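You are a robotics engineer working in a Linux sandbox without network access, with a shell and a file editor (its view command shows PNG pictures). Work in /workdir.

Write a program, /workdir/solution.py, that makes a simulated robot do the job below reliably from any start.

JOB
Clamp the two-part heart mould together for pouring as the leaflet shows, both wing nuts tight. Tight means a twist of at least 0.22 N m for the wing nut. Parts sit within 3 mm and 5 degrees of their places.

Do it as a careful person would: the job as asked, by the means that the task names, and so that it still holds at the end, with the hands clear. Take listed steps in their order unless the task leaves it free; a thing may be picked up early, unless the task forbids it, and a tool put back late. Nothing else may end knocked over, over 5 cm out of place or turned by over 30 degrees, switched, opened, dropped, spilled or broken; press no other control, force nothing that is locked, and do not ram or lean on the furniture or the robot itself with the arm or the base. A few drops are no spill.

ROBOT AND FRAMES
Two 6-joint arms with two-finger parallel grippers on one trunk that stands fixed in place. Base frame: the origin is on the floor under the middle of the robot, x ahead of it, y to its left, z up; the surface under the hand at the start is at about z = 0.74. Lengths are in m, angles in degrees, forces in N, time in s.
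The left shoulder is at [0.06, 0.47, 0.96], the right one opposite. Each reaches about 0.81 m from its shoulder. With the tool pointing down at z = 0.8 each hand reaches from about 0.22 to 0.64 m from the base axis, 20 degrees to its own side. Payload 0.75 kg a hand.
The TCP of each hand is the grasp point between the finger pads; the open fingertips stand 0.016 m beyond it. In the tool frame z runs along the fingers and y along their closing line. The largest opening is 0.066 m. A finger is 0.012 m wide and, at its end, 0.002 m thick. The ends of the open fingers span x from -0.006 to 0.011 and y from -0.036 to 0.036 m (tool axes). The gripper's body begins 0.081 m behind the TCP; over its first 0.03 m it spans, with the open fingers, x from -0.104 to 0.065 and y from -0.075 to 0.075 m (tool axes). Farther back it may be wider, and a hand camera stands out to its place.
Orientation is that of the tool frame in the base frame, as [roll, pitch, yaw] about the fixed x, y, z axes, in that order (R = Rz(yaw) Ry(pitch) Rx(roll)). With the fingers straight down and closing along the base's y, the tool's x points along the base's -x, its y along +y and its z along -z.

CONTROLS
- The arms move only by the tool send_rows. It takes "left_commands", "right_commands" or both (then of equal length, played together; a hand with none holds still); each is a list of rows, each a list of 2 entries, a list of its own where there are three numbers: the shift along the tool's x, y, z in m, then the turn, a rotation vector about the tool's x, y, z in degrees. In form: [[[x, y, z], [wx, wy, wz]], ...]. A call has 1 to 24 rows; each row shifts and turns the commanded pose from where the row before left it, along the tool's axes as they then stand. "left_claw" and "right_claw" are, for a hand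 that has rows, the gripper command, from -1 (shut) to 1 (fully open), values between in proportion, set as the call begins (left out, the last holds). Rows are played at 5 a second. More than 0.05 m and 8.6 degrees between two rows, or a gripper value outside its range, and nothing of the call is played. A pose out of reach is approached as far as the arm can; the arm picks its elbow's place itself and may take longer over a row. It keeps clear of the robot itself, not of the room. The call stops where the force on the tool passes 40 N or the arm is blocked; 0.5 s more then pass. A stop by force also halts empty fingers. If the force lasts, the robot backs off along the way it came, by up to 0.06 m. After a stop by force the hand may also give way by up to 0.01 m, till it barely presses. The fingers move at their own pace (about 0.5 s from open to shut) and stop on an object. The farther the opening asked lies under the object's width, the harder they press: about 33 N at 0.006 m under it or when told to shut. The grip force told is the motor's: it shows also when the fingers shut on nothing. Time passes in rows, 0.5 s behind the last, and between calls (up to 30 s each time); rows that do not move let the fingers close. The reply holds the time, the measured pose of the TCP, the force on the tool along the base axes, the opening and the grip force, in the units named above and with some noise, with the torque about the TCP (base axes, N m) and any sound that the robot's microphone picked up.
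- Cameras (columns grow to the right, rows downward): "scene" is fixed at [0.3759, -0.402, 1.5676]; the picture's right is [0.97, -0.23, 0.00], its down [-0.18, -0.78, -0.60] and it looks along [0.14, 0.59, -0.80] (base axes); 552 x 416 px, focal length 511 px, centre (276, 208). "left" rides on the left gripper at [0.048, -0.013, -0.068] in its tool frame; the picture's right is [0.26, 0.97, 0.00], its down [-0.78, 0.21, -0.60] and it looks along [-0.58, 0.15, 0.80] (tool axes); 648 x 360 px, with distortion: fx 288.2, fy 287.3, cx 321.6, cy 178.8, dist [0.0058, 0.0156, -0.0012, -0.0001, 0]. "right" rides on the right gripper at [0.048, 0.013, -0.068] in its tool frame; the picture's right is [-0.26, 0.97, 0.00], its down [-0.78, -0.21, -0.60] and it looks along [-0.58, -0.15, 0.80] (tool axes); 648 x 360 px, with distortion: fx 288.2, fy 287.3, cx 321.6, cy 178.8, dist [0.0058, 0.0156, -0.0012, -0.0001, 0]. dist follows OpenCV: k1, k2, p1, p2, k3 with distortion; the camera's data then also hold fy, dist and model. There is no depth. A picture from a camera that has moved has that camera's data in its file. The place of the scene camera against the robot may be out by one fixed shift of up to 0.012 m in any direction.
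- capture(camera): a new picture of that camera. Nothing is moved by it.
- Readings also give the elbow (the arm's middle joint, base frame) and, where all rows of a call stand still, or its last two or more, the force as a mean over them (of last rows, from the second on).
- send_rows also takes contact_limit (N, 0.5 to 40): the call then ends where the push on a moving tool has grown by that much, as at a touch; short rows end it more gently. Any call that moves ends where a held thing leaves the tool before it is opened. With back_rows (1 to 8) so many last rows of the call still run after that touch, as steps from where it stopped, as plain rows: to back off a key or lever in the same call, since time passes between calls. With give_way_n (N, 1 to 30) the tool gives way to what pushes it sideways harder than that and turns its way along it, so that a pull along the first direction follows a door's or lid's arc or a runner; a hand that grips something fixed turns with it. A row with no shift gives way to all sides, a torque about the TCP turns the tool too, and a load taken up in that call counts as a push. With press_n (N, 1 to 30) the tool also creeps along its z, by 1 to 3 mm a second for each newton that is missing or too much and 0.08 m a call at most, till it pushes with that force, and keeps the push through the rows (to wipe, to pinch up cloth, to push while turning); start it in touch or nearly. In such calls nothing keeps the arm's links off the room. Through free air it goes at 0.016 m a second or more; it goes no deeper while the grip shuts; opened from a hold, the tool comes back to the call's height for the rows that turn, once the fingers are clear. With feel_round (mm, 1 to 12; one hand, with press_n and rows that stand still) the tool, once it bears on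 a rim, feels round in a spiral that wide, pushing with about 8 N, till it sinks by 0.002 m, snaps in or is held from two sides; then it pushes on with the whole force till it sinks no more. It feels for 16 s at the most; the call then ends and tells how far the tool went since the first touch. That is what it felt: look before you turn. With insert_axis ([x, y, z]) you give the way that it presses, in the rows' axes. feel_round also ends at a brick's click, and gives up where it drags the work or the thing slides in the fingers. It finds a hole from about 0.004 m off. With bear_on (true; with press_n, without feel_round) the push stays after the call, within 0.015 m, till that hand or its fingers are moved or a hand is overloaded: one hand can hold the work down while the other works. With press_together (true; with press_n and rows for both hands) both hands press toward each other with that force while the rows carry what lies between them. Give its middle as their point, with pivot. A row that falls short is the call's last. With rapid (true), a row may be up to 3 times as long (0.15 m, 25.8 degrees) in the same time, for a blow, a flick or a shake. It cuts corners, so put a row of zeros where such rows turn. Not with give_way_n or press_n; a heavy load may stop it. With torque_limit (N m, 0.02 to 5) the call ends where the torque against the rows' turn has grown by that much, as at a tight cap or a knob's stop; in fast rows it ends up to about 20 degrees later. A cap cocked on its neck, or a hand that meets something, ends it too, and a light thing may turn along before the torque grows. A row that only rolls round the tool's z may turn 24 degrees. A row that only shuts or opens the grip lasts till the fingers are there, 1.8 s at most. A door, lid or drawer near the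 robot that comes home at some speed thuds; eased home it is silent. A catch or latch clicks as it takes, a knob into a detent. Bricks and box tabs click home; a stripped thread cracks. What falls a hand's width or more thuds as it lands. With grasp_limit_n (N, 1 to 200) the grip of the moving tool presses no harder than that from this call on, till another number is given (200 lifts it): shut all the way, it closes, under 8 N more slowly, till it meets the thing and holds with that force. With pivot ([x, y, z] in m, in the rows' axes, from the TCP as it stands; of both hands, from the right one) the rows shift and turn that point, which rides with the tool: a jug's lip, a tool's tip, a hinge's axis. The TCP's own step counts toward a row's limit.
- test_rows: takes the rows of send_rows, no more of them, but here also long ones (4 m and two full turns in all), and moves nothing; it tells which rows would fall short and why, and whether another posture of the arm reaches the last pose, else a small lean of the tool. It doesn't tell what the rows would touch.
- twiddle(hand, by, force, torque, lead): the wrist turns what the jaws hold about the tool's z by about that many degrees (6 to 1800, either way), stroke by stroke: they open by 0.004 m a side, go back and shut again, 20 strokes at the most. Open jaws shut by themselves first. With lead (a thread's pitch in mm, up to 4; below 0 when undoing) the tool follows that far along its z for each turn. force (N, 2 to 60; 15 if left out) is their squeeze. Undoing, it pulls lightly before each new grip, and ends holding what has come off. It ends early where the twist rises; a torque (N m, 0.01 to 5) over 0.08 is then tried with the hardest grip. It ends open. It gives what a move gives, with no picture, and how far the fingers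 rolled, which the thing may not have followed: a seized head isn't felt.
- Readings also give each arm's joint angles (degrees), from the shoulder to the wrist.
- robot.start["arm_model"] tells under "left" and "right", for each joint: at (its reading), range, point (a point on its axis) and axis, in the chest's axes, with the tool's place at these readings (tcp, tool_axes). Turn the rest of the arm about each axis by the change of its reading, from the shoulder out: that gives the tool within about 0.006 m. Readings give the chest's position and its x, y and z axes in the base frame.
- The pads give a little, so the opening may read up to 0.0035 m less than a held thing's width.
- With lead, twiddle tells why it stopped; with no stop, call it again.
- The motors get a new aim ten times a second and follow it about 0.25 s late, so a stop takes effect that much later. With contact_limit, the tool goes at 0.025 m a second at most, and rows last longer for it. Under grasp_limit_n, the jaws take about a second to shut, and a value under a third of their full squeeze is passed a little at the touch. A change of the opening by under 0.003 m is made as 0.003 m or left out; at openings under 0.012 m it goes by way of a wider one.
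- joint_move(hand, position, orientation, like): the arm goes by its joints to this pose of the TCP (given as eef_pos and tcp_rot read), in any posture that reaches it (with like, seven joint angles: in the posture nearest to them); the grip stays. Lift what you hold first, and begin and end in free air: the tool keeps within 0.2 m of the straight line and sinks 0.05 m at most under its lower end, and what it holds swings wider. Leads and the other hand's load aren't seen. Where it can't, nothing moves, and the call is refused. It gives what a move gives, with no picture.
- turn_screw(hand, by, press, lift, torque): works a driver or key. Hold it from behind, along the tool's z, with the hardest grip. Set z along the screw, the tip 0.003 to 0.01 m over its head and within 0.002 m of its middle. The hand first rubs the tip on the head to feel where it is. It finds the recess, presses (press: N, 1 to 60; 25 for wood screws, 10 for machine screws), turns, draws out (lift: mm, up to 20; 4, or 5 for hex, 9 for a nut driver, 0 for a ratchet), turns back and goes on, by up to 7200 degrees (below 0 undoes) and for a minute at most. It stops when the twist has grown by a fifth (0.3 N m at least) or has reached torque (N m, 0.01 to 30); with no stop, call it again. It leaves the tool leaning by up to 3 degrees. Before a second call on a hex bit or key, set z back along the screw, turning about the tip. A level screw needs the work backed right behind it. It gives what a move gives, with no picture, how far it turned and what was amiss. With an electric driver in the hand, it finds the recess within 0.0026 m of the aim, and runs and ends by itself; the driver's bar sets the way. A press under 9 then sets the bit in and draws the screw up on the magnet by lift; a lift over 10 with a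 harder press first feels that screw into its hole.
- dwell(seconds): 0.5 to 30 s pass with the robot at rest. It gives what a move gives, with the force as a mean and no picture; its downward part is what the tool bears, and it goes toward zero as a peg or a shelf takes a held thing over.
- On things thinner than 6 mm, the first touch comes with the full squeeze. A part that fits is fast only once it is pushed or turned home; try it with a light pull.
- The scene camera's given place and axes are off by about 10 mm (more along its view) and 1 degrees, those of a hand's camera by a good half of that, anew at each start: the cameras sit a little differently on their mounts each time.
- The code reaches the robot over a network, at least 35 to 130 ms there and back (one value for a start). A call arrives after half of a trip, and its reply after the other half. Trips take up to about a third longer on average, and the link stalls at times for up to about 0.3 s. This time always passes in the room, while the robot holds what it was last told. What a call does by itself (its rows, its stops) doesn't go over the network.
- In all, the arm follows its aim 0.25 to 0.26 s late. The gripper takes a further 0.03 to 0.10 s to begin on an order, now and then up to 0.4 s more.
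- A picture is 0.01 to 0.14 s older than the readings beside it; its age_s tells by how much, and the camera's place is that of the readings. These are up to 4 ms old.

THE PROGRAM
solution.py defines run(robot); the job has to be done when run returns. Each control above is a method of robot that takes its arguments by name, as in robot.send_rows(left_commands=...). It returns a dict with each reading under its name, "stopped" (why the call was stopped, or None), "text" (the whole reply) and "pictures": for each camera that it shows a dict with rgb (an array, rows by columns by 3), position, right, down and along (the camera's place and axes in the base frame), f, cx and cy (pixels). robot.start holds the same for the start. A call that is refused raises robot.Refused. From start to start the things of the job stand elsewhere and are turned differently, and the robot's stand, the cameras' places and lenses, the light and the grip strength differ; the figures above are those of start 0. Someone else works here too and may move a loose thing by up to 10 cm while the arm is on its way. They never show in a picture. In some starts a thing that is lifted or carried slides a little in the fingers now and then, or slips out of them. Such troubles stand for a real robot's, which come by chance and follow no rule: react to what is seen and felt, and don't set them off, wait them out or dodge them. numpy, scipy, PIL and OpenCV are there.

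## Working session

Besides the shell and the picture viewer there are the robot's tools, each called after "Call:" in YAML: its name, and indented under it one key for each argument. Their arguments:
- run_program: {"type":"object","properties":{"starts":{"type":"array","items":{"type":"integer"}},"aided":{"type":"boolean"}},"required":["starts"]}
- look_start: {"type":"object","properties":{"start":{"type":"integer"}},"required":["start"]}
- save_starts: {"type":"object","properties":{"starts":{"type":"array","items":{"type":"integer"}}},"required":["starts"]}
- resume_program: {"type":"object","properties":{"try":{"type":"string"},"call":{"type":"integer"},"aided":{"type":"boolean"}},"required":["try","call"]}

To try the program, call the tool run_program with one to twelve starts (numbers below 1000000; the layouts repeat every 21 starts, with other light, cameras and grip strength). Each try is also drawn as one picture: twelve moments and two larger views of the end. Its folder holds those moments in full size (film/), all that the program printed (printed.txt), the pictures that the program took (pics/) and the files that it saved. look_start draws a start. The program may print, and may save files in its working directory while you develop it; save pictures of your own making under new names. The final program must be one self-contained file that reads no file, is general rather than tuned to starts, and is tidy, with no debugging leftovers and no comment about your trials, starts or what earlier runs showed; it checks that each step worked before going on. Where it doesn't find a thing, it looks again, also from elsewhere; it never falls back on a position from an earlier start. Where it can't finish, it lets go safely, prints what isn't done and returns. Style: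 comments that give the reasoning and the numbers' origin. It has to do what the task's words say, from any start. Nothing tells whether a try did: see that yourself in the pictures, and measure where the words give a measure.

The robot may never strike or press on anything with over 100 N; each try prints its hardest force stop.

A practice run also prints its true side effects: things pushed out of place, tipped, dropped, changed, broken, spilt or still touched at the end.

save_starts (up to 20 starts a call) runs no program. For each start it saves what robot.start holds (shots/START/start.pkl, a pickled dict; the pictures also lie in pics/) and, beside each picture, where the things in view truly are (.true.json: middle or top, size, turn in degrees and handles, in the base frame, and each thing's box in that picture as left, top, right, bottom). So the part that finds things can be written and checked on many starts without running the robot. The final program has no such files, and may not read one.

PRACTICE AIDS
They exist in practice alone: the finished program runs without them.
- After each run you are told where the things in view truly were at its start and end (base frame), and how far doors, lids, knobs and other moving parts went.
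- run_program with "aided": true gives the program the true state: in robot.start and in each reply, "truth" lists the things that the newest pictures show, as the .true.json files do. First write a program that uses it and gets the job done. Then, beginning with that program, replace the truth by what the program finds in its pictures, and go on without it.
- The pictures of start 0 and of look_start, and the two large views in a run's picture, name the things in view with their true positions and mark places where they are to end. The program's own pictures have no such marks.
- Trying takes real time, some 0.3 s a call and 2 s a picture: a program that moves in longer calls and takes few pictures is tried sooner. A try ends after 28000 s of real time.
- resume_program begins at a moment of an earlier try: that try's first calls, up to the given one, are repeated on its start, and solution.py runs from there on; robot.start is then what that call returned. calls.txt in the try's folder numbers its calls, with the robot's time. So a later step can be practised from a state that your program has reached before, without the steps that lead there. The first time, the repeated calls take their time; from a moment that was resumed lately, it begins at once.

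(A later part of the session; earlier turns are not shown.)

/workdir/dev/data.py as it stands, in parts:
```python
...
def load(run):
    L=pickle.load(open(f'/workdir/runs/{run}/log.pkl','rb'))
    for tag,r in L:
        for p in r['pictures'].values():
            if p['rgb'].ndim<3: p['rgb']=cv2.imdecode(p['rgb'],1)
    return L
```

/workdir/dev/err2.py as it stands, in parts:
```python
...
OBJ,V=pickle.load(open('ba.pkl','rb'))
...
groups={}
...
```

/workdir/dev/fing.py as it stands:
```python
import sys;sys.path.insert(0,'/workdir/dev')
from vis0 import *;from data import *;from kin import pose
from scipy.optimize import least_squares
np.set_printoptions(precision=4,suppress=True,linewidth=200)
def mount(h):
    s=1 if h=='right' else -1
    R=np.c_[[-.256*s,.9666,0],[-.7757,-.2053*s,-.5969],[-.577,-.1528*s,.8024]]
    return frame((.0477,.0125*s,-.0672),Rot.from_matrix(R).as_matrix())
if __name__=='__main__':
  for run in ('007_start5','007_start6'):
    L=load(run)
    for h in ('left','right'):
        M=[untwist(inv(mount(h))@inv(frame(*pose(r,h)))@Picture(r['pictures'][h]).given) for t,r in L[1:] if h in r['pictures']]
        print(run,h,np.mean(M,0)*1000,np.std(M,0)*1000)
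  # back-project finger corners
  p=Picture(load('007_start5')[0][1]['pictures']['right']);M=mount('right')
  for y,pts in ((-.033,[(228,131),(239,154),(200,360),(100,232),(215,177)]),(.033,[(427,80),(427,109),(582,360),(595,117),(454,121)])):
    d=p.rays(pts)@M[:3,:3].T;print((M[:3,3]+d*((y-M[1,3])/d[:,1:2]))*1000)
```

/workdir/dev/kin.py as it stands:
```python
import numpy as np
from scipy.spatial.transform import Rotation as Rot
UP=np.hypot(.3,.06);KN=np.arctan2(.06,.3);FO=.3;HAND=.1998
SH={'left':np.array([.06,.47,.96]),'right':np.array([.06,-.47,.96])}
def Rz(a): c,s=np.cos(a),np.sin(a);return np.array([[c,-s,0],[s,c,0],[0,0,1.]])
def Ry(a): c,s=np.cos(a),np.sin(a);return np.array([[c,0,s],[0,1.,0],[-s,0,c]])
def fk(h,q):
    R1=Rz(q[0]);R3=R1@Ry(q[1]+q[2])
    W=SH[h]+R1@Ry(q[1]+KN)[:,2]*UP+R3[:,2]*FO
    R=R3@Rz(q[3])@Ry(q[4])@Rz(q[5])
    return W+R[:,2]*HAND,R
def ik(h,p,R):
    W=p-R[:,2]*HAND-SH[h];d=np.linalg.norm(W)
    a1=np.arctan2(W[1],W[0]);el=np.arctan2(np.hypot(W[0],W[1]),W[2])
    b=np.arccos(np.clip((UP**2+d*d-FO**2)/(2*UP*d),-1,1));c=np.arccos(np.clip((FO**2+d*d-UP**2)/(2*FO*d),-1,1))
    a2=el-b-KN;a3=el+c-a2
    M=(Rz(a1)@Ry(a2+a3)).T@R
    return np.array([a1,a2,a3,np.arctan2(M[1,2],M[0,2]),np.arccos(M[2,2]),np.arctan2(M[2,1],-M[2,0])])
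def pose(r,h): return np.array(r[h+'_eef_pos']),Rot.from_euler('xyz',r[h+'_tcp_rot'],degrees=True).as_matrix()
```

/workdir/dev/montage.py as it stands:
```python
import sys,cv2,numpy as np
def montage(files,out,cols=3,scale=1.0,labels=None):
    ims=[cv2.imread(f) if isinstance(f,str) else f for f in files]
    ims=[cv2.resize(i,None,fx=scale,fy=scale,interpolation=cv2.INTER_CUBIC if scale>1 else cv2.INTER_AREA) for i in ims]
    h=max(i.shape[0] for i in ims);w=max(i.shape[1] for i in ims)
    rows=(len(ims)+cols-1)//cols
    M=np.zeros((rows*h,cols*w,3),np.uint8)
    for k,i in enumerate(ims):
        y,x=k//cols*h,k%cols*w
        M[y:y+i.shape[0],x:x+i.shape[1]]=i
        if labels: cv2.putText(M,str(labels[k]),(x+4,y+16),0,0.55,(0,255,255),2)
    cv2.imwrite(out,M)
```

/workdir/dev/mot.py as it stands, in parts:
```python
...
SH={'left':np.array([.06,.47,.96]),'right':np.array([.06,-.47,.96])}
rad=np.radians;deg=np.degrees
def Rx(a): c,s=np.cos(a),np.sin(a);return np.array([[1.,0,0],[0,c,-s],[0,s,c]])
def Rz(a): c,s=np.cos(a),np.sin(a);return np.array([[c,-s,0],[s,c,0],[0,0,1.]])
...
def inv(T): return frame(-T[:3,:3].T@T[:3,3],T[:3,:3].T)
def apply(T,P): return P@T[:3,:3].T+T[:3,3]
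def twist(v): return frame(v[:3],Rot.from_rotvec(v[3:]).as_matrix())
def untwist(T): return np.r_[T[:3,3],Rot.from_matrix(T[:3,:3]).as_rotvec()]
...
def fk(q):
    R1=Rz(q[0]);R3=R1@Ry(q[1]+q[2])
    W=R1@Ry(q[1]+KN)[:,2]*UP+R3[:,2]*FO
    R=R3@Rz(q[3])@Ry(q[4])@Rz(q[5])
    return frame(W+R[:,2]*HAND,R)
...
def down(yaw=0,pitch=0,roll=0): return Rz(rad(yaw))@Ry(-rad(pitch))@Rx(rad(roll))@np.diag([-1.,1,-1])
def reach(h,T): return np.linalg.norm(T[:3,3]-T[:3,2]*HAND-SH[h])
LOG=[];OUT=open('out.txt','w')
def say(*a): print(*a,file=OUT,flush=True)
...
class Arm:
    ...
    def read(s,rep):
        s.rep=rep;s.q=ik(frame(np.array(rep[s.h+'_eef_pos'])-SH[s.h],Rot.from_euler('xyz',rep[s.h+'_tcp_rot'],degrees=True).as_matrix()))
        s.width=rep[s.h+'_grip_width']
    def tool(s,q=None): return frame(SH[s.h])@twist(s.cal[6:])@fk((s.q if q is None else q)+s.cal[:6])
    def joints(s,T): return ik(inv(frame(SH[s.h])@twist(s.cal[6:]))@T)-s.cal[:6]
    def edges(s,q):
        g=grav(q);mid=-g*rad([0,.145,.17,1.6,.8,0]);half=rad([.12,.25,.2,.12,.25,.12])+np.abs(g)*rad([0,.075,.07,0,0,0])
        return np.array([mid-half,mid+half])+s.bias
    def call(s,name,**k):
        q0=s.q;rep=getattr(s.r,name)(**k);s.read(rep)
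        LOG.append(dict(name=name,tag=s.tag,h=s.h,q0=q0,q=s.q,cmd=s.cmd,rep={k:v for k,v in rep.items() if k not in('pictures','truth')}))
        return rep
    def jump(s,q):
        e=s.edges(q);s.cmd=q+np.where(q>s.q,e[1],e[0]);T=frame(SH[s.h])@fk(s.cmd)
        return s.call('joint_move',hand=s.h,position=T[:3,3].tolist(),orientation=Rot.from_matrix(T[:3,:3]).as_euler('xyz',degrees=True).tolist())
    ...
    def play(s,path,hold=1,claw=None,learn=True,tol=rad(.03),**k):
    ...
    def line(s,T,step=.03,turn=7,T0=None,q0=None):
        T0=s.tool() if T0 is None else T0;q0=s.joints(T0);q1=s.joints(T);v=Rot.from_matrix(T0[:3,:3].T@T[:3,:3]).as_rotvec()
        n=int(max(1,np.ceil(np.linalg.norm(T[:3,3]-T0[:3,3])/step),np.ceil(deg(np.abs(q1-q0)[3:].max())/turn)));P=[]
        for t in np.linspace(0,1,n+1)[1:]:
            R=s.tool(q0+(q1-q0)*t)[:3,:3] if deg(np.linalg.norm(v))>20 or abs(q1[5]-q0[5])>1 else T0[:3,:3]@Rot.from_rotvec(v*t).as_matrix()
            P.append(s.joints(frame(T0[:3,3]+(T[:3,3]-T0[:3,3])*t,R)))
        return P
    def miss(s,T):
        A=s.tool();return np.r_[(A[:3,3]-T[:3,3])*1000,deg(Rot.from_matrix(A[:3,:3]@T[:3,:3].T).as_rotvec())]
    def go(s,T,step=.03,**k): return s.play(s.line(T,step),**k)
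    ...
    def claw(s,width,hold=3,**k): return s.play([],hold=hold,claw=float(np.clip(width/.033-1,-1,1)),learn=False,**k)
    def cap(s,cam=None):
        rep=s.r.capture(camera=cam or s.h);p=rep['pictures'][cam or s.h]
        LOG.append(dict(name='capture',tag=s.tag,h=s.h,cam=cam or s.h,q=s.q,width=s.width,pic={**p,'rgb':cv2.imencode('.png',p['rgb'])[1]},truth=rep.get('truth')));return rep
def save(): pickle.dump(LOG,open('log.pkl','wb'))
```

View /workdir/view/a.png

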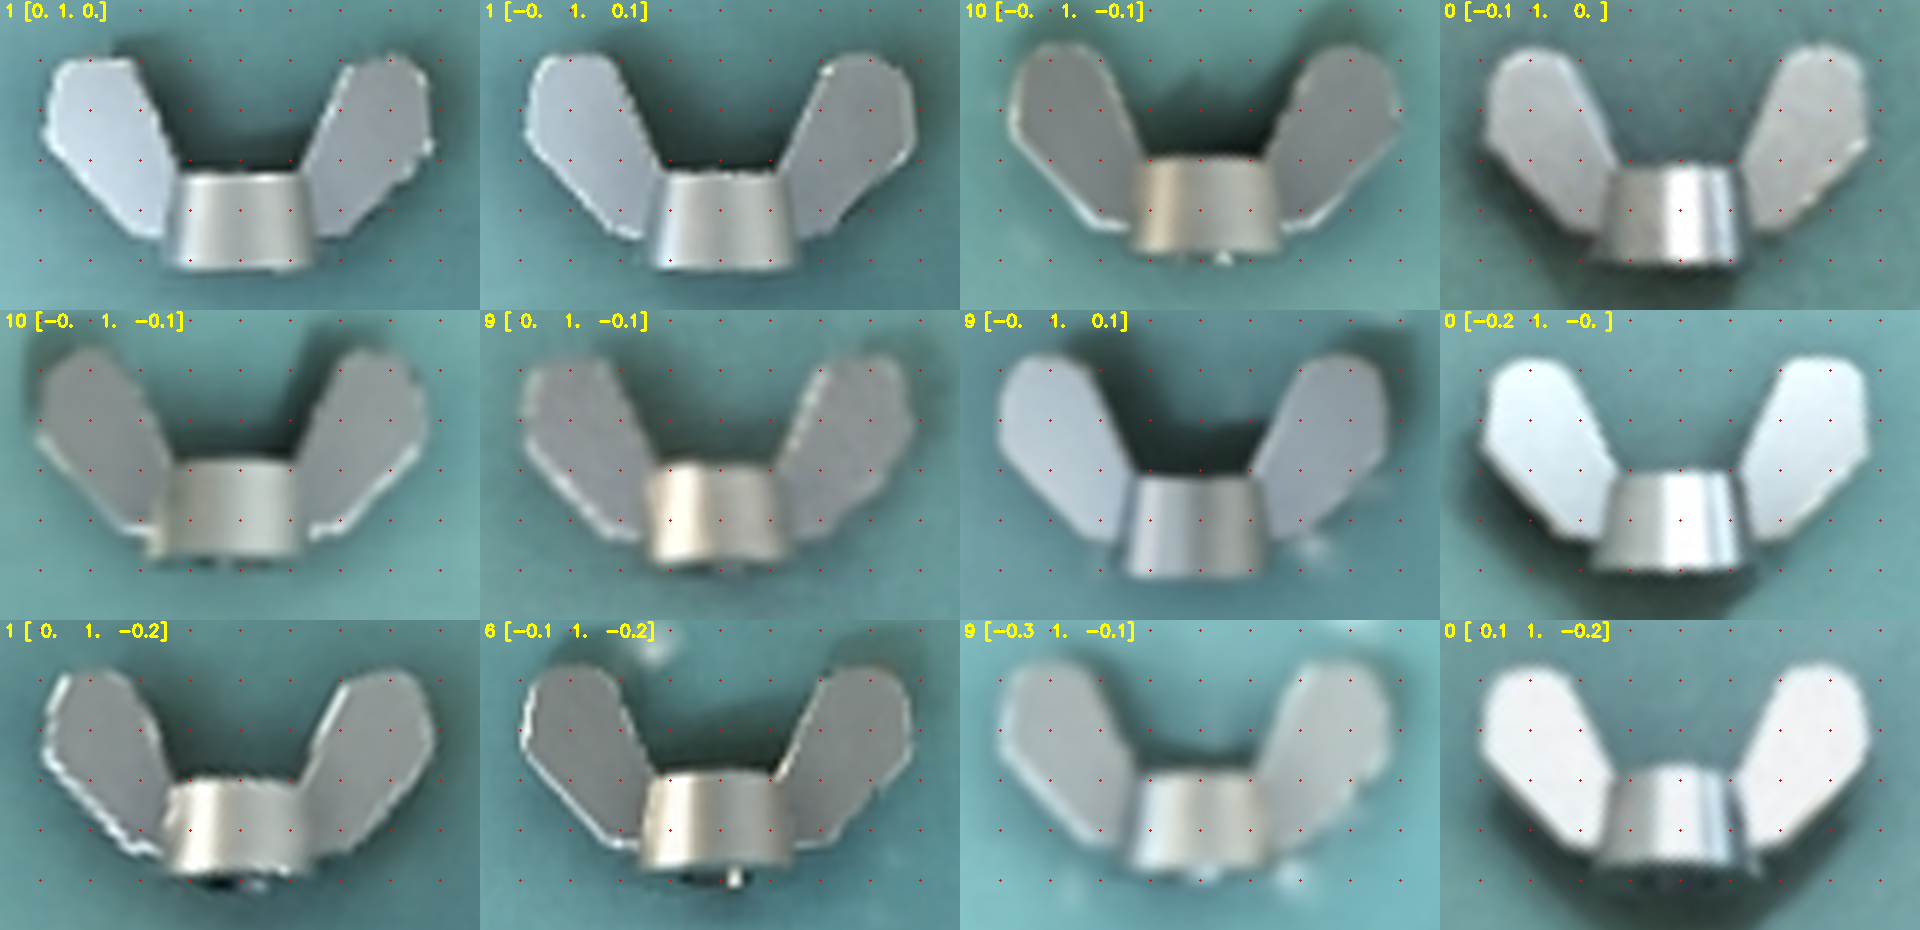

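```bash
cd /workdir/dev
cat > mkcal.py <<'EOF'
exec(open('err2.py').read().split('def model')[0])
sig=np.r_[[.01,.005,.006,.03,.03,.04],[.005]*3,[.005,.005,.001],[.0005]*3,[.002]*3]
CAL={}
for (st,h),W in groups.items():
    for v in W: v['Lc']=np.linalg.cholesky(np.linalg.inv(np.linalg.inv(v['H'])+np.diag(np.r_[[.0002]*3,[.0007]*3]**2))).T
    def res(x):
        r=[]
        for v in W:
            p,R=fk(h,v['qr']+x[:6]);T=frame(SH[h])@twist(x[6:12])@frame(p-SH[h],R)@frame((.0023,0,.0005))@v['M']@twist(x[12:])
            r.append(v['Lc']@untwist(inv(v['T'])@T))
        return np.r_[np.concatenate(r),x/sig]
    x=least_squares(res,np.zeros(18),x_scale=sig,loss='soft_l1').x
    CAL[st,h]=(x[:12].round(5).tolist(),untwist(frame((.0023,0,.0005))@W[0]['M']@twist(x[12:])).round(5).tolist())
KEY={st:tuple(pickle.load(open(f'/workdir/shots/{st}/start.pkl','rb'))['pictures']['scene']['position'].round(3).tolist()) for st in OBJ}
open('cal.py','w').write(f"CAL={CAL}\nOBJ={ {st:{n:o.round(5).tolist() for n,o in O.items()} for st,O in OBJ.items()} }\nKEY={ {v:k for k,v in KEY.items()} }\n")
EOF
python3 mkcal.py
cat > e_a.py <<'EOF'
def flat(x,y,yaw,z=.74): return frame((x,y,z),Rz(yaw))
def up(T,dz): return frame(T[:3,3]+[0,0,dz],T[:3,:3])
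def ok(a,T):
    q=deg(a.joints(T));return reach(a.h,T)<.6 and abs(q[5])<168 and q[4]<122 and abs(q[3])<100
def shot(a,tag,cam=None):
    a.tag=tag;r=a.cap(cam);say('  pic',len(LOG),tag,[(t['name'][:9],t['centre'],t['yaw'],t['tilt']) for t in r['truth'] if any(k in t['name'] for k in WATCH)]);return r['truth']
def st(a,tag,T=None): r=a.rep;say(tag,'t',r['t'],'miss',a.miss(T) if T is not None else a.tool()[:3,3]*1000,'w',a.width,'gf',r[a.h+'_grip_force'],'F',r[a.h+'_contact_force'],'M',r[a.h+'_ft_torque'],r['stopped'] or '',[l for l in r['text'].split('\n') if not l.startswith(('t:','left_','right_','chest','left j','right j'))])
def travel(a,T,z=.88,**k):
    A=a.tool();P=a.line(up(A,max(0,z-A[2,3])));B=up(T,max(0,z-T[2,3]));P+=a.line(B,T0=a.tool(P[-1]));P+=a.line(T,T0=B,step=.015);a.play(P,learn=False,**k)
def fine(a,T,P=np.zeros(3),tol=.0004,n=8):
    for i in range(n):
        e=(apply(T,P)-apply(a.tool(),P))[:2]
        if np.linalg.norm(e)<tol: break
        if np.linalg.norm(e)>.0025 or np.abs(a.miss(T)[3:]).max()>1.2 or abs(a.miss(T)[2])>2.5: a.play([a.joints(T)],learn=False);continue
        J=np.array([(apply(a.tool(a.q+np.eye(6)[j]*1e-4),P)-apply(a.tool(),P))[:2]/1e-4 for j in (3,4)]).T
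        d=np.linalg.solve(J.T@J+1e-4*np.eye(2),J.T@e);c=a.cmd.copy();c[3:5]+=d*1.0
        rows=a.rows([c]);a.cmd=c;a.call('send_rows',**{a.h+'_commands':[r for r,_ in rows]})
    return i
def dip(a,dz):
    d=(a.tool(a.q+[0,1e-4,0,0,0,0])[2,3]-a.tool()[2,3])/1e-4;c=a.cmd.copy();c[1]=a.q[1]+a.edges(a.q)[1,1]-dz/d
    rows=a.rows([c,c]);a.cmd=c;a.call('send_rows',**{a.h+'_commands':[r for r,_ in rows]})
def grasp(a,T,opening,tag,**k):
    travel(a,up(T,.025),claw=opening/.033-1);a.go(up(T,.012),step=.005,learn=False);fine(a,up(T,.012),tol=.0007);shot(a,tag+' hover');a.go(T,step=.004,learn=False);fine(a,T,tol=.0006);st(a,tag+' at',T)
    a.claw(0,**k);st(a,tag+' shut',T);G=a.tool();a.go(up(G,.05),step=.015,learn=False);st(a,tag+' lifted');shot(a,tag+' lifted');return G
def insert(a,T,P,depth,tag,over=.002):
    H=up(T,depth+.002);travel(a,up(H,.012),z=max(.88,H[2,3]+.03));a.go(H,step=.004,learn=False);n=fine(a,H,P);st(a,f'{tag} hover {n}',H);shot(a,tag+' hover')
    dip(a,.005);st(a,tag+' dip',T);a.go(up(T,-over),step=.003,learn=False);st(a,tag+' down',T)
def release(a,w,tag):
    a.claw(w);A=a.tool();a.go(frame(A[:3,3]-A[:3,2]*.06,A[:3,:3]),step=.012,learn=False);return shot(a,tag+' released')
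def setup(robot):
    s=KEY[tuple(robot.start['pictures']['scene']['position'].round(3).tolist())] if 'scene' in (robot.start.get('pictures') or {}) and robot.start['t']==0 else START
    A={h:Arm(robot,h,CAL[s,h][0]) for h in SH};return s,A,{n:flat(*o,z=.752 if n=='bar' else .74) for n,o in OBJ[s].items()}
def home(a):
    T=frame((.25,SH[a.h][1]*.9,1.02),down(0))
    a.jump(a.joints(T)) if a.cmd is None else travel(a,T)
def best(a,Ts): return min(Ts,key=lambda T:(not ok(a,T),abs(a.joints(T)[5])))
FLIP=frame(R=Rz(np.pi))
EOF
cat > e_a1.py <<'EOF'
WATCH=('nut',);START=6
def run(robot):
    try:
        s,A,O=setup(robot);a=A['right']
        for h in A: home(A[h])
        N=flat(.441,-.268,rad(30),.7485)@frame((0,.0105,0),Rx(np.pi/2))
        th=rad(35);b=np.array([0,np.cos(th),np.sin(th)]);x=np.array([0,np.sin(th),-np.cos(th)]);R=np.c_[x,np.cross(-b,x),-b]
        G=frame(np.array([0,0,.015])+b*.011-x*.003,R);T=N@G;say(deg(a.joints(T)),reach('right',T))
        Tg=grasp(a,T,.054,'nut')
        for tilt in (15,):
            U=min((flat(.42,-.28,rad(y),.7425)@frame(R=Rx(rad(tilt))) for y in range(0,360,10)),key=lambda U:np.abs(a.joints(U@G)[[3,5]]).sum()+10*(not ok(a,U@G)))
            T=U@G;say(deg(a.joints(T)),'lean',deg(np.arccos(-T[2,2])))
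            travel(a,up(T,.02));shot(a,'above');shot(a,'above','scene');a.go(up(T,.005),step=.004,learn=False);st(a,'5',T);a.go(up(T,-.002),step=.003,learn=False);st(a,'down',T);shot(a,'down')
            tr=release(a,.056,'nut')
        travel(a,frame((.42,-.28,.83),down(30)));tr=shot(a,'look')
    finally: save()
EOF
cat mot.py cal.py e_a.py e_a1.py > ../solution.py
```

```text
(no output)
```

Call:
run_program:
  starts: [6]
  aided: true

```text
start 6: the program ran to its end; ended at 42 s after 28 calls; force stops 0; side effects: none; picture: runs/012_start6/film.png
truly, at the start (base frame, m): clamp base middle [0.408, -0.009, 0.774], turned -117.0 degrees; pink mould half middle [0.388, 0.301, 0.75], turned 177.0 degrees; core pin middle [0.572, -0.135, 0.765], turned -91.0 degrees; core pin middle [0.572, -0.175, 0.765], turned -91.0 degrees; blue mould half middle [0.528, 0.208, 0.749], turned 13.0 degrees; clamp bar middle [0.585, 0.039, 0.756], turned -60.0 degrees; pouring funnel middle [0.651, -0.238, 0.765], turned -10.0 degrees; wing nut middle [0.466, -0.212, 0.748], turned 143.0 degrees; wing nut middle [0.441, -0.268, 0.748], turned 30.0 degrees; parts block middle [0.572, -0.18, 0.75], turned -91.0 degrees; clamp bar rest middle [0.585, 0.039, 0.746], turned -60.0 degrees
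truly, at the end (base frame, m): clamp base middle [0.408, -0.009, 0.774], turned -117.0 degrees; pink mould half middle [0.388, 0.301, 0.75], turned 177.0 degrees; core pin middle [0.572, -0.135, 0.765], turned -91.0 degrees; core pin middle [0.572, -0.175, 0.765], turned -91.0 degrees; blue mould half middle [0.528, 0.208, 0.749], turned 13.0 degrees; clamp bar middle [0.585, 0.039, 0.756], turned -60.0 degrees; pouring funnel middle [0.651, -0.238, 0.765], turned -10.0 degrees; wing nut middle [0.466, -0.212, 0.748], turned 143.0 degrees; wing nut middle [0.421, -0.279, 0.75], turned -108.0 degrees; parts block middle [0.572, -0.18, 0.75], turned -91.0 degrees; clamp bar rest middle [0.585, 0.039, 0.746], turned -60.0 degrees; cottage ridge beam middle [0.514, 0.41, 0.746], turned -90.0 degrees; cottage roof slab middle [0.514, 0.483, 0.754], turned 90.0 degrees; cottage roof slab middle [0.514, 0.562, 0.754], turned -90.0 degrees
```

```bash
cd /workdir/dev; cat > last.py <<'EOF'
import sys,glob,pickle,cv2,numpy as np
from montage import montage
d=sorted(glob.glob('/workdir/runs/*'+(sys.argv[2] if len(sys.argv)>2 else '')))[-1]
L=[l for l in pickle.load(open(d+'/log.pkl','rb')) if l['name']=='capture'];L=eval('L['+sys.argv[1]+']') if ':' in sys.argv[1] else [L[i] for i in eval(sys.argv[1])]
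montage([cv2.imdecode(l['pic']['rgb'],1)[...,::-1].copy() for l in L],'/workdir/view/a.png',3,labels=[l['tag'] for l in L])
EOF
python3 last.py :; cat ../runs/012*/out.txt
```

```text
[12.32 42.81 94.51 37.09 60.27 47.71] 0.45600307427829817
  pic 7 nut hover [('wing nut', [0.466, -0.212, 0.748], 143.0, 90), ('wing nut', [0.441, -0.268, 0.748], 30.0, 90)]
nut at t 15.9 miss [-0.07  0.15  0.52  0.13  0.25  0.25] w 0.0539 gf 0.1 F [-3.6, 0.9, 2.4] M [0.05, -0.14, -0.18]  []
nut shut t 17.3 miss [-0.18 -0.15  0.21  0.04  0.2   0.45] w 0.0374 gf 33.1 F [-3.6, 0.0, 2.6] M [0.1, -0.09, -0.1]  []
nut lifted t 18.9 miss [ 444.38 -280.04  804.32] w 0.0374 gf 33.4 F [3.1, 1.8, -5.6] M [0.05, -0.19, -0.11]  []
  pic 15 nut lifted [('wing nut', [0.466, -0.212, 0.748], 143.0, 90), ('wing nut', [0.438, -0.268, 0.797], 30.0, 90)]
[  17.58   49.59   79.45   21.51   84.14 -151.5 ] lean 40.00000000000001
  pic 18 above [('wing nut', [0.466, -0.212, 0.748], 143.0, 90), ('wing nut', [0.417, -0.278, 0.772], -109.0, 15)]
  pic 19 above [('wing nut', [0.466, -0.212, 0.748], 143.0, 90), ('wing nut', [0.417, -0.278, 0.772], -109.0, 15)]
5 t 30.1 miss [-0.14  0.21  5.16  0.09  0.03  0.08] w 0.0374 gf 32.8 F [-7.1, -3.6, 4.5] M [-0.08, 0.19, 0.07]  []
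down t 31.5 miss [-0.62  0.21 -0.64 -0.03  0.17  0.09] w 0.0374 gf 32.8 F [-8.6, -3.2, 6.2] M [-0.1, 0.06, 0.06]  []
  pic 22 down [('wing nut', [0.466, -0.212, 0.748], 143.0, 90), ('wing nut', [0.417, -0.278, 0.752], -109.0, 15)]
  pic 25 nut released [('wing nut', [0.466, -0.212, 0.748], 143.0, 90), ('wing nut', [0.421, -0.279, 0.75], -108.0, 0)]
  pic 28 look [('wing nut', [0.466, -0.212, 0.748], 143.0, 90), ('wing nut', [0.421, -0.279, 0.75], -108.0, 0)]
```

View /workdir/view/a.png

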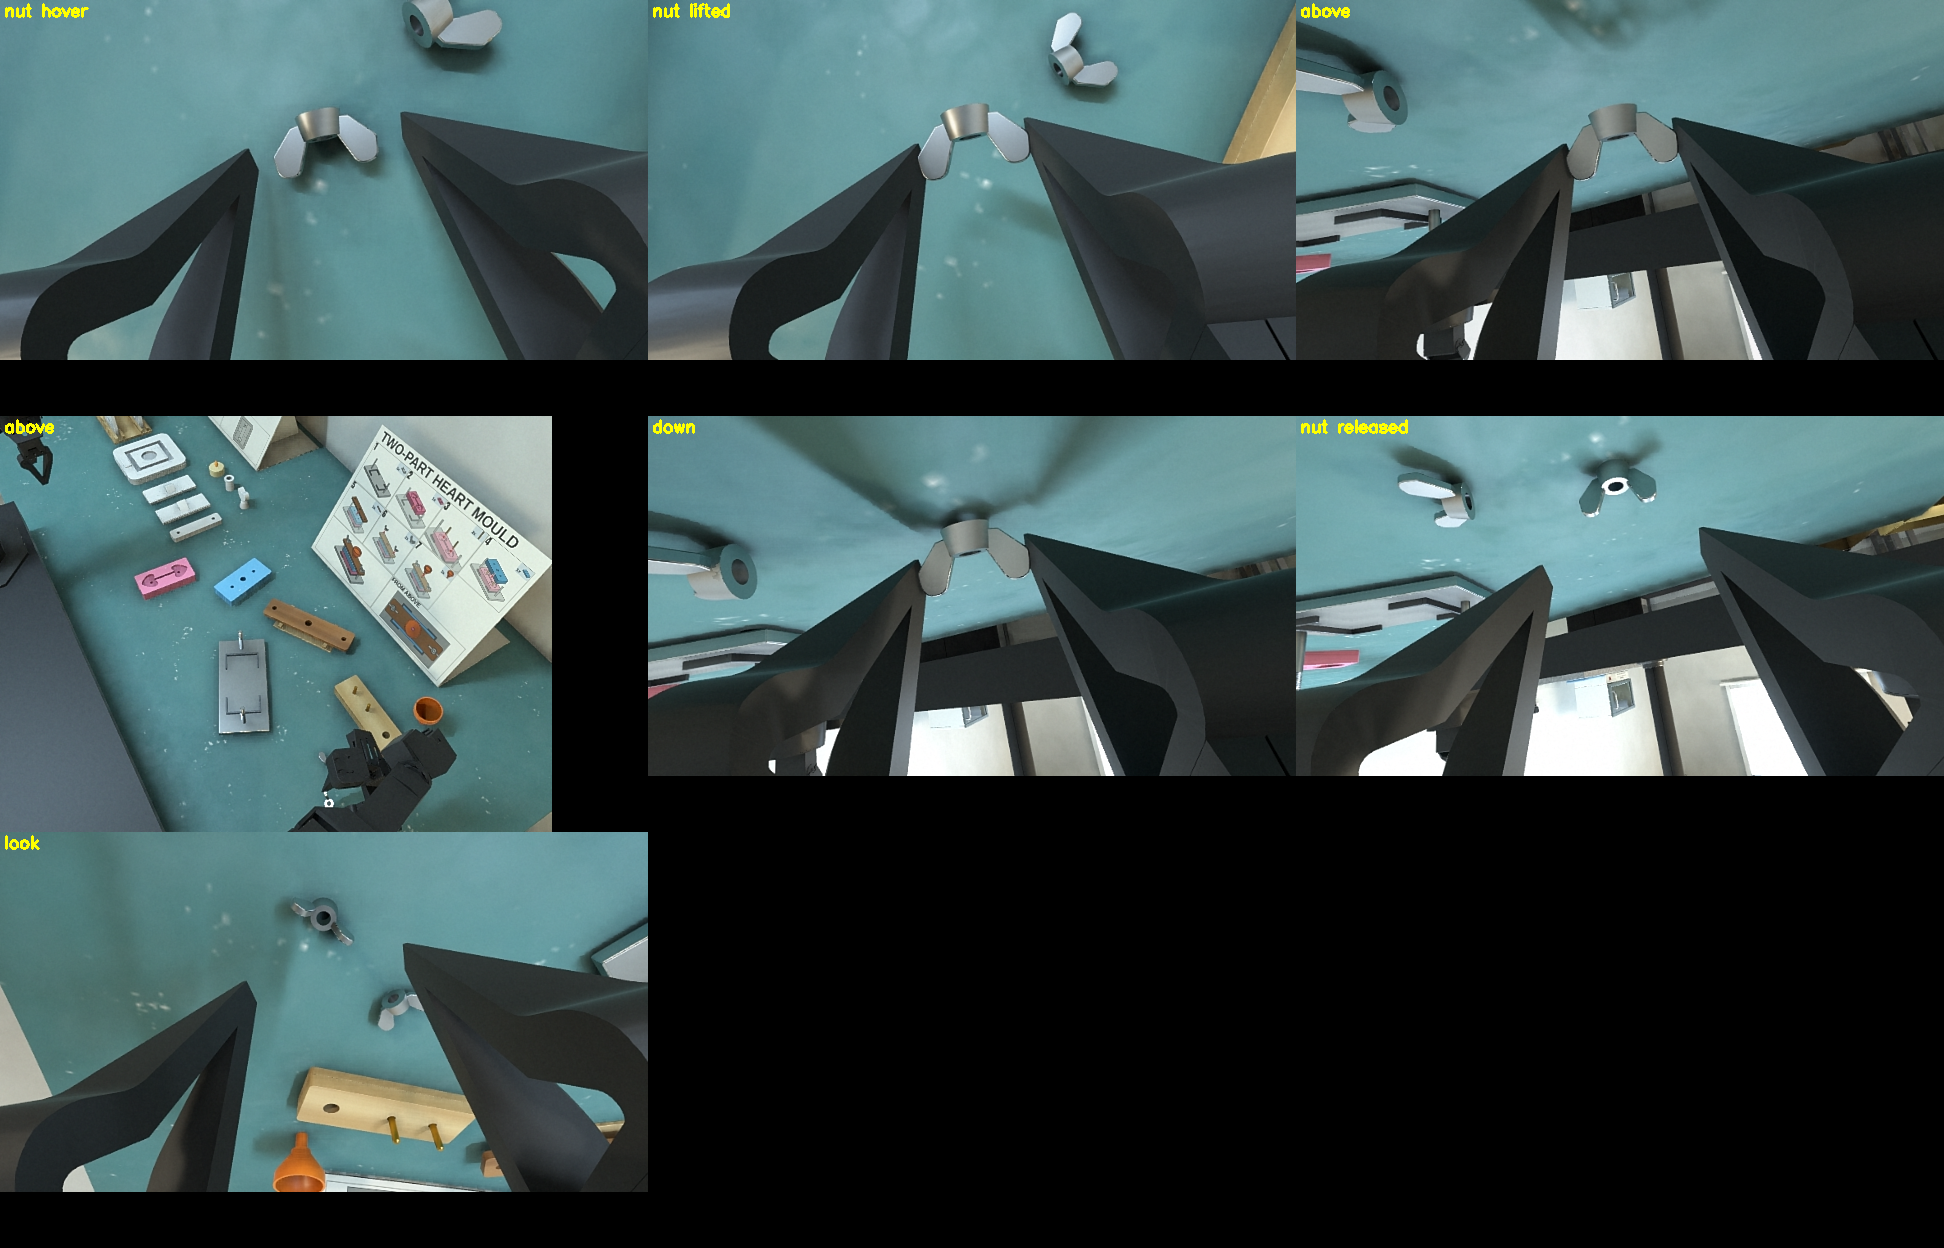

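```bash
cd /workdir/dev
cat >> e_a.py <<'EOF'
def boxg(th,ztip,flip=0,x0=0):
    th=rad(th);b=np.array([np.sin(th),0,np.cos(th)]);x=np.array([np.cos(th),0,-np.sin(th)])*(1-2*flip);R=np.c_[x,np.cross(-b,x),-b]
    return frame(np.array([x0,0,ztip+.005*abs(np.sin(th))])+b*.016-x*.003,R)
def pick(a,A,B,Gs):
    C=[(G,f) for G in Gs for f in (np.eye(4),FLIP) if ok(a,A@G) and ok(a,up(A@G,.05)) and ok(a,B@f@G) and ok(a,up(B@f@G,.06))]
    G,f=min(C,key=lambda c:-c[0][2,2]*-5+abs(a.joints(A@c[0])[5]-a.joints(B@c[1]@c[0])[5])*.02);return G,B@f
def move(a,A,B,Gs,opening,depth,tag,rel,centre=True):
    G,B=pick(a,A,B,Gs);Tg=grasp(a,A@G,opening,tag);H=inv(Tg)@A;H=frame(R=H[:3,:3],p=[H[0,3],inv(G)[1,3],H[2,3]])
    insert(a,B@inv(H),H[:3,3],depth,tag);return release(a,rel,tag)
EOF
cat > e_a2.py <<'EOF'
WATCH=['pink'];START=6
def run(robot):
    try:
        s,A,O=setup(robot);l,r=A['left'],A['right'];B=O['base'];t=.012
        for h in A: home(A[h])
        Gs=lambda z:[boxg(th,z,f) for th in range(-40,41,5) for f in (0,1)]
        move(l,O['pink'],up(B,t),Gs(.007),.066,.005,'pink',.066);home(l)
        WATCH[:]=['pin']
        for x,sx in ((-.045,-1),(-.005,1)):
            P=O['block']@frame((x,0,.008));Q=B@frame((sx*.031,0,t+.004))
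            Gs2=[frame(R=Rz(rad(y)))@boxg(th,.024) for th in (0,10,20) for y in range(0,360,15)]
            move(r,P,Q,[G for G in Gs2 if abs(G[0,1])<.5],.024,.012,'pin',.02)
        home(r);WATCH[:]=['pin','blue']
        move(l,O['blue'],up(B,t+.02),Gs(.006),.066,.018,'blue',.066);WATCH[:]=['bar','blue','base']
        move(l,O['bar'],up(B,t+.038),Gs(.001),.06,.02,'bar',.058);home(l);shot(l,'end','scene')
    finally: save()
EOF
cat mot.py cal.py e_a.py e_a2.py > ../solution.py
```

```text
(no output)
```

Call:
run_program:
  starts: [6]
  aided: true

```text
start 6: the program ran to its end; ended at 244 s after 146 calls; force stops 2, the hardest at 42 N; side effects: hm lower is still touched; picture: runs/013_start6/film.png
truly, at the start (base frame, m): clamp base middle [0.408, -0.009, 0.774], turned -117.0 degrees; pink mould half middle [0.388, 0.301, 0.75], turned 177.0 degrees; core pin middle [0.572, -0.135, 0.765], turned -91.0 degrees; core pin middle [0.572, -0.175, 0.765], turned -91.0 degrees; blue mould half middle [0.528, 0.208, 0.749], turned 13.0 degrees; clamp bar middle [0.585, 0.039, 0.756], turned -60.0 degrees; pouring funnel middle [0.651, -0.238, 0.765], turned -10.0 degrees; wing nut middle [0.466, -0.212, 0.748], turned 143.0 degrees; wing nut middle [0.441, -0.268, 0.748], turned 30.0 degrees; parts block middle [0.572, -0.18, 0.75], turned -91.0 degrees; clamp bar rest middle [0.585, 0.039, 0.746], turned -60.0 degrees
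truly, at the end (base frame, m): clamp base middle [0.408, -0.009, 0.774], turned -117.0 degrees; pink mould half middle [0.125, 0.24, 1.022], turned 47.0 degrees; core pin middle [0.148, 0.263, 1.021], turned -133.0 degrees; core pin middle [0.108, 0.221, 1.041], turned -133.0 degrees; blue mould half middle [0.551, 0.272, 0.749], turned 8.0 degrees; clamp bar middle [0.653, 0.129, 0.756], turned -62.0 degrees; pouring funnel middle [0.651, -0.238, 0.765], turned -10.0 degrees; wing nut middle [0.466, -0.212, 0.748], turned 143.0 degrees; wing nut middle [0.441, -0.268, 0.748], turned 30.0 degrees
```

```bash
cd /workdir/dev; python3 last.py [2,3,4,6,7,11,14,15,17,18,19,20]; grep -v "lifted t\|shut t" ../runs/013*/out.txt | cut -c1-230
```

```text
  pic 7 pink hover [('pink moul', [0.388, 0.301, 0.75], 177.0, 0)]
pink at t 14.0 miss [ 0.47 -0.15 -1.02 -0.09 -0.22 -0.08] w 0.0661 gf 0.1 F [1.5, 0.0, 3.2] M [0.2, 0.17, -0.03]  []
  pic 13 pink lifted [('pink moul', [0.387, 0.301, 0.798], 176.0, 0)]
pink hover 2 t 28.1 miss [ 0.06 -0.19 -2.94  0.1   0.07  0.02] w 0.0534 gf 32.3 F [0.4, -1.6, -0.7] M [-0.12, -0.14, 0.0]  []
  pic 19 pink hover [('pink moul', [0.408, -0.009, 0.765], 63.0, 1)]
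pink dip t 29.1 miss [-0.46  1.08  1.9   0.41  0.26  0.02] w 0.0534 gf 33.1 F [-6.3, 9.1, 4.3] M [-0.34, -0.06, -0.01]  []
pink down t 30.6 miss [-0.23  0.28  1.26  0.11  0.06  0.14] w 0.0534 gf 32.8 F [3.0, -5.2, 10.1] M [0.38, 0.0, 0.1]  []
  pic 24 pink released [('pink moul', [0.408, -0.008, 0.762], 63.0, 0)]
  pic 31 pin hover [('pink moul', [0.408, -0.008, 0.762], 63.0, 0), ('core pin', [0.572, -0.135, 0.765], -91.0, 0), ('core pin', [0.572, -0.175, 0.765], -91.0, 0)]
pin at t 51.0 miss [-0.05 -0.42 -1.21 -0.01  0.27 -0.02] w 0.0241 gf 0.1 F [8.3, 4.1, 0.4] M [-0.05, 0.22, -0.01]  []
  pic 37 pin lifted [('pink moul', [0.408, -0.008, 0.762], 63.0, 0), ('core pin', [0.573, -0.136, 0.815], -90.0, 1)]
pin hover 6 t 64.4 miss [ 0.22 -0.18 -0.79 -0.12 -0.06 -0.02] w 0.0046 gf 33.2 F [5.9, 7.5, -2.8] M [-0.01, 0.11, -0.01]  []
  pic 46 pin hover [('pink moul', [0.408, -0.008, 0.762], 63.0, 0), ('core pin', [0.423, 0.018, 0.788], -117.0, 0)]
pin dip t 65.4 miss [-0.06 -0.4   7.61 -0.12 -0.06 -0.04] w 0.0046 gf 33.4 F [0.4, 2.5, 2.5] M [-0.13, 0.13, 0.02]  []
pin down t 67.0 miss [-0.44  0.38 -2.58 -0.21 -0.02  0.04] w 0.0046 gf 33.2 F [-4.6, -5.1, 4.6] M [-0.23, 0.15, 0.03]  []
  pic 51 pin released [('pink moul', [0.408, -0.008, 0.762], 63.0, 0), ('core pin', [0.422, 0.019, 0.772], -117.0, 0)]
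  pic 57 pin hover [('pink moul', [0.408, -0.008, 0.762], 63.0, 0), ('core pin', [0.422, 0.019, 0.772], -117.0, 0), ('core pin', [0.571, -0.176, 0.765], -90.0, 0)]
pin at t 80.5 miss [ 0.32 -0.49 -4.87 -0.18  0.41 -0.04] w 0.0244 gf 0.2 F [8.0, 4.7, -4.7] M [-0.02, 0.13, -0.01]  []
  pic 62 pin lifted [('pink moul', [0.408, -0.008, 0.762], 63.0, 0), ('core pin', [0.422, 0.019, 0.772], -117.0, 0), ('core pin', [0.574, -0.174, 0.819], -90.0, 0)]
pin hover 1 t 89.3 miss [ 0.17  0.12 -1.18  0.06  0.05 -0.04] w 0.0046 gf 32.6 F [-0.1, 0.1, 3.0] M [-0.18, 0.08, -0.01]  []
  pic 66 pin hover [('pink moul', [0.408, -0.008, 0.762], 63.0, 0), ('core pin', [0.422, 0.019, 0.772], -117.0, 0), ('core pin', [0.394, -0.036, 0.788], -117.0, 0)]
pin dip t 90.4 miss [-0.74 -0.98  7.15 -0.38  0.31 -0.04] w 0.0046 gf 32.7 F [-0.6, 0.0, 5.0] M [-0.16, 0.13, -0.03]  []
pin down t 92.0 miss [ 2.52  2.78  5.58  0.71 -0.42  0.03] w 0.0046 gf 33.1 F [-2.4, -1.7, 10.5] M [-0.3, 0.23, 0.01]  []
  pic 71 pin released [('pink moul', [0.408, -0.008, 0.762], 63.0, 0), ('core pin', [0.422, 0.019, 0.772], -117.0, 0), ('core pin', [0.396, -0.033, 0.777], -117.0, 15)]
  pic 75 blue hover [('pink moul', [0.408, -0.008, 0.762], 63.0, 0), ('core pin', [0.396, -0.033, 0.777], -117.0, 15), ('blue moul', [0.551, 0.272, 0.749], 8.0, 0)]
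blue at t 116.7 miss [ 1.97 -3.17 11.44 -0.18 -0.65  0.41] w 0.0661 gf 0.1 F [-5.6, 2.4, 18.4] M [0.65, 0.49, 0.16]  []
  pic 87 blue lifted [('pink moul', [0.408, -0.008, 0.762], 63.0, 0), ('core pin', [0.396, -0.033, 0.777], -117.0, 15), ('blue moul', [0.551, 0.272, 0.749], 8.0, 0)]
blue hover 6 t 130.6 miss [ 0.11  0.31 -0.54  0.03 -0.15 -0.16] w 0.0 gf 25.8 F [12.3, -19.4, -4.2] M [0.26, 0.11, 0.0]  []
  pic 96 blue hover [('pink moul', [0.408, -0.008, 0.762], 63.0, 0), ('core pin', [0.396, -0.033, 0.777], -117.0, 15), ('blue moul', [0.551, 0.272, 0.749], 8.0, 0)]
blue dip t 131.7 miss [-1.09  0.85 15.    0.12  0.03 -0.13] w 0.0 gf 25.9 F [2.5, -4.4, 2.3] M [0.25, 0.07, 0.04]  []
blue down t 133.7 miss [-0.97  0.78 -4.38  0.3   0.16 -0.14] w 0.0 gf 25.7 F [-4.2, 5.7, 1.5] M [0.27, 0.11, 0.04]  []
  pic 101 blue released [('pink moul', [0.408, -0.009, 0.822], 63.0, 1), ('core pin', [0.422, 0.019, 0.832], -117.0, 1), ('core pin', [0.394, -0.037, 0.832], -117.0, 1), ('blue moul', [0.551, 0.272, 0.749], 8.0, 0)]
  pic 113 bar hover [('clamp bas', [0.408, -0.009, 0.774], -117.0, 0), ('blue moul', [0.551, 0.272, 0.749], 8.0, 0), ('clamp bar', [0.583, 0.044, 0.756], -60.0, 0), ('clamp bar', [0.583, 0.044, 0.746], -60.0, 0)]
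bar at t 186.8 miss [ 6.62 -6.77 26.08 -1.86 -2.02  0.25] w 0.0017 gf 0.1 F [-7.3, 6.2, 15.8] M [-0.33, -0.12, 0.01]  []
  pic 125 bar lifted [('clamp bas', [0.408, -0.009, 0.774], -117.0, 0), ('blue moul', [0.551, 0.272, 0.749], 8.0, 0), ('clamp bar', [0.585, 0.044, 0.756], -60.0, 0), ('clamp bar', [0.585, 0.044, 0.746], -60.0, 0)]
STOP stopped in row 6 (left hand): the force on the tool passed its limit at 40 N (the readings are from after the stop); the commanded pose is now the measured one
bar hover 7 t 214.3 miss [143.45  40.21  -5.     4.9   -0.39  44.45] w 0.002 gf 0.1 F [-3.8, 2.7, 0.5] M [0.12, 0.1, -0.05]  ['stops so far: 1, the hardest at 40 N']
  pic 137 bar hover [('clamp bas', [0.408, -0.009, 0.774], -117.0, 0), ('blue moul', [0.551, 0.272, 0.749], 8.0, 0), ('clamp bar', [0.585, 0.044, 0.756], -60.0, 0), ('clamp bar', [0.585, 0.044, 0.746], -60.0, 0)]
bar dip t 216.2 miss [130.94  43.94 -51.96   4.64  10.23  45.97] w 0.0014 gf 0.0 F [-13.6, 11.0, 1.2] M [-0.2, -0.16, 0.08] stopped in row 5 (left hand): the force on the tool passed its limit at 42 N (the readings are from after 
bar down t 229.0 miss [161.74  47.66  66.1   -1.05  -2.77  46.62] w 0.0017 gf 0.1 F [-15.4, 11.3, -3.4] M [-0.05, -0.23, 0.06]  ['stops so far: 2, the hardest at 42 N']
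  pic 144 bar released [('clamp bas', [0.408, -0.009, 0.774], -117.0, 0), ('blue moul', [0.551, 0.272, 0.749], 8.0, 0), ('clamp bar', [0.653, 0.129, 0.756], -62.0, 0), ('clamp bar', [0.65, 0.126, 0.746], -63.0, 0)]
  pic 146 end [('clamp bas', [0.408, -0.009, 0.774], -117.0, 0), ('blue moul', [0.551, 0.272, 0.749], 8.0, 0), ('clamp bar', [0.653, 0.129, 0.756], -62.0, 0)]
```

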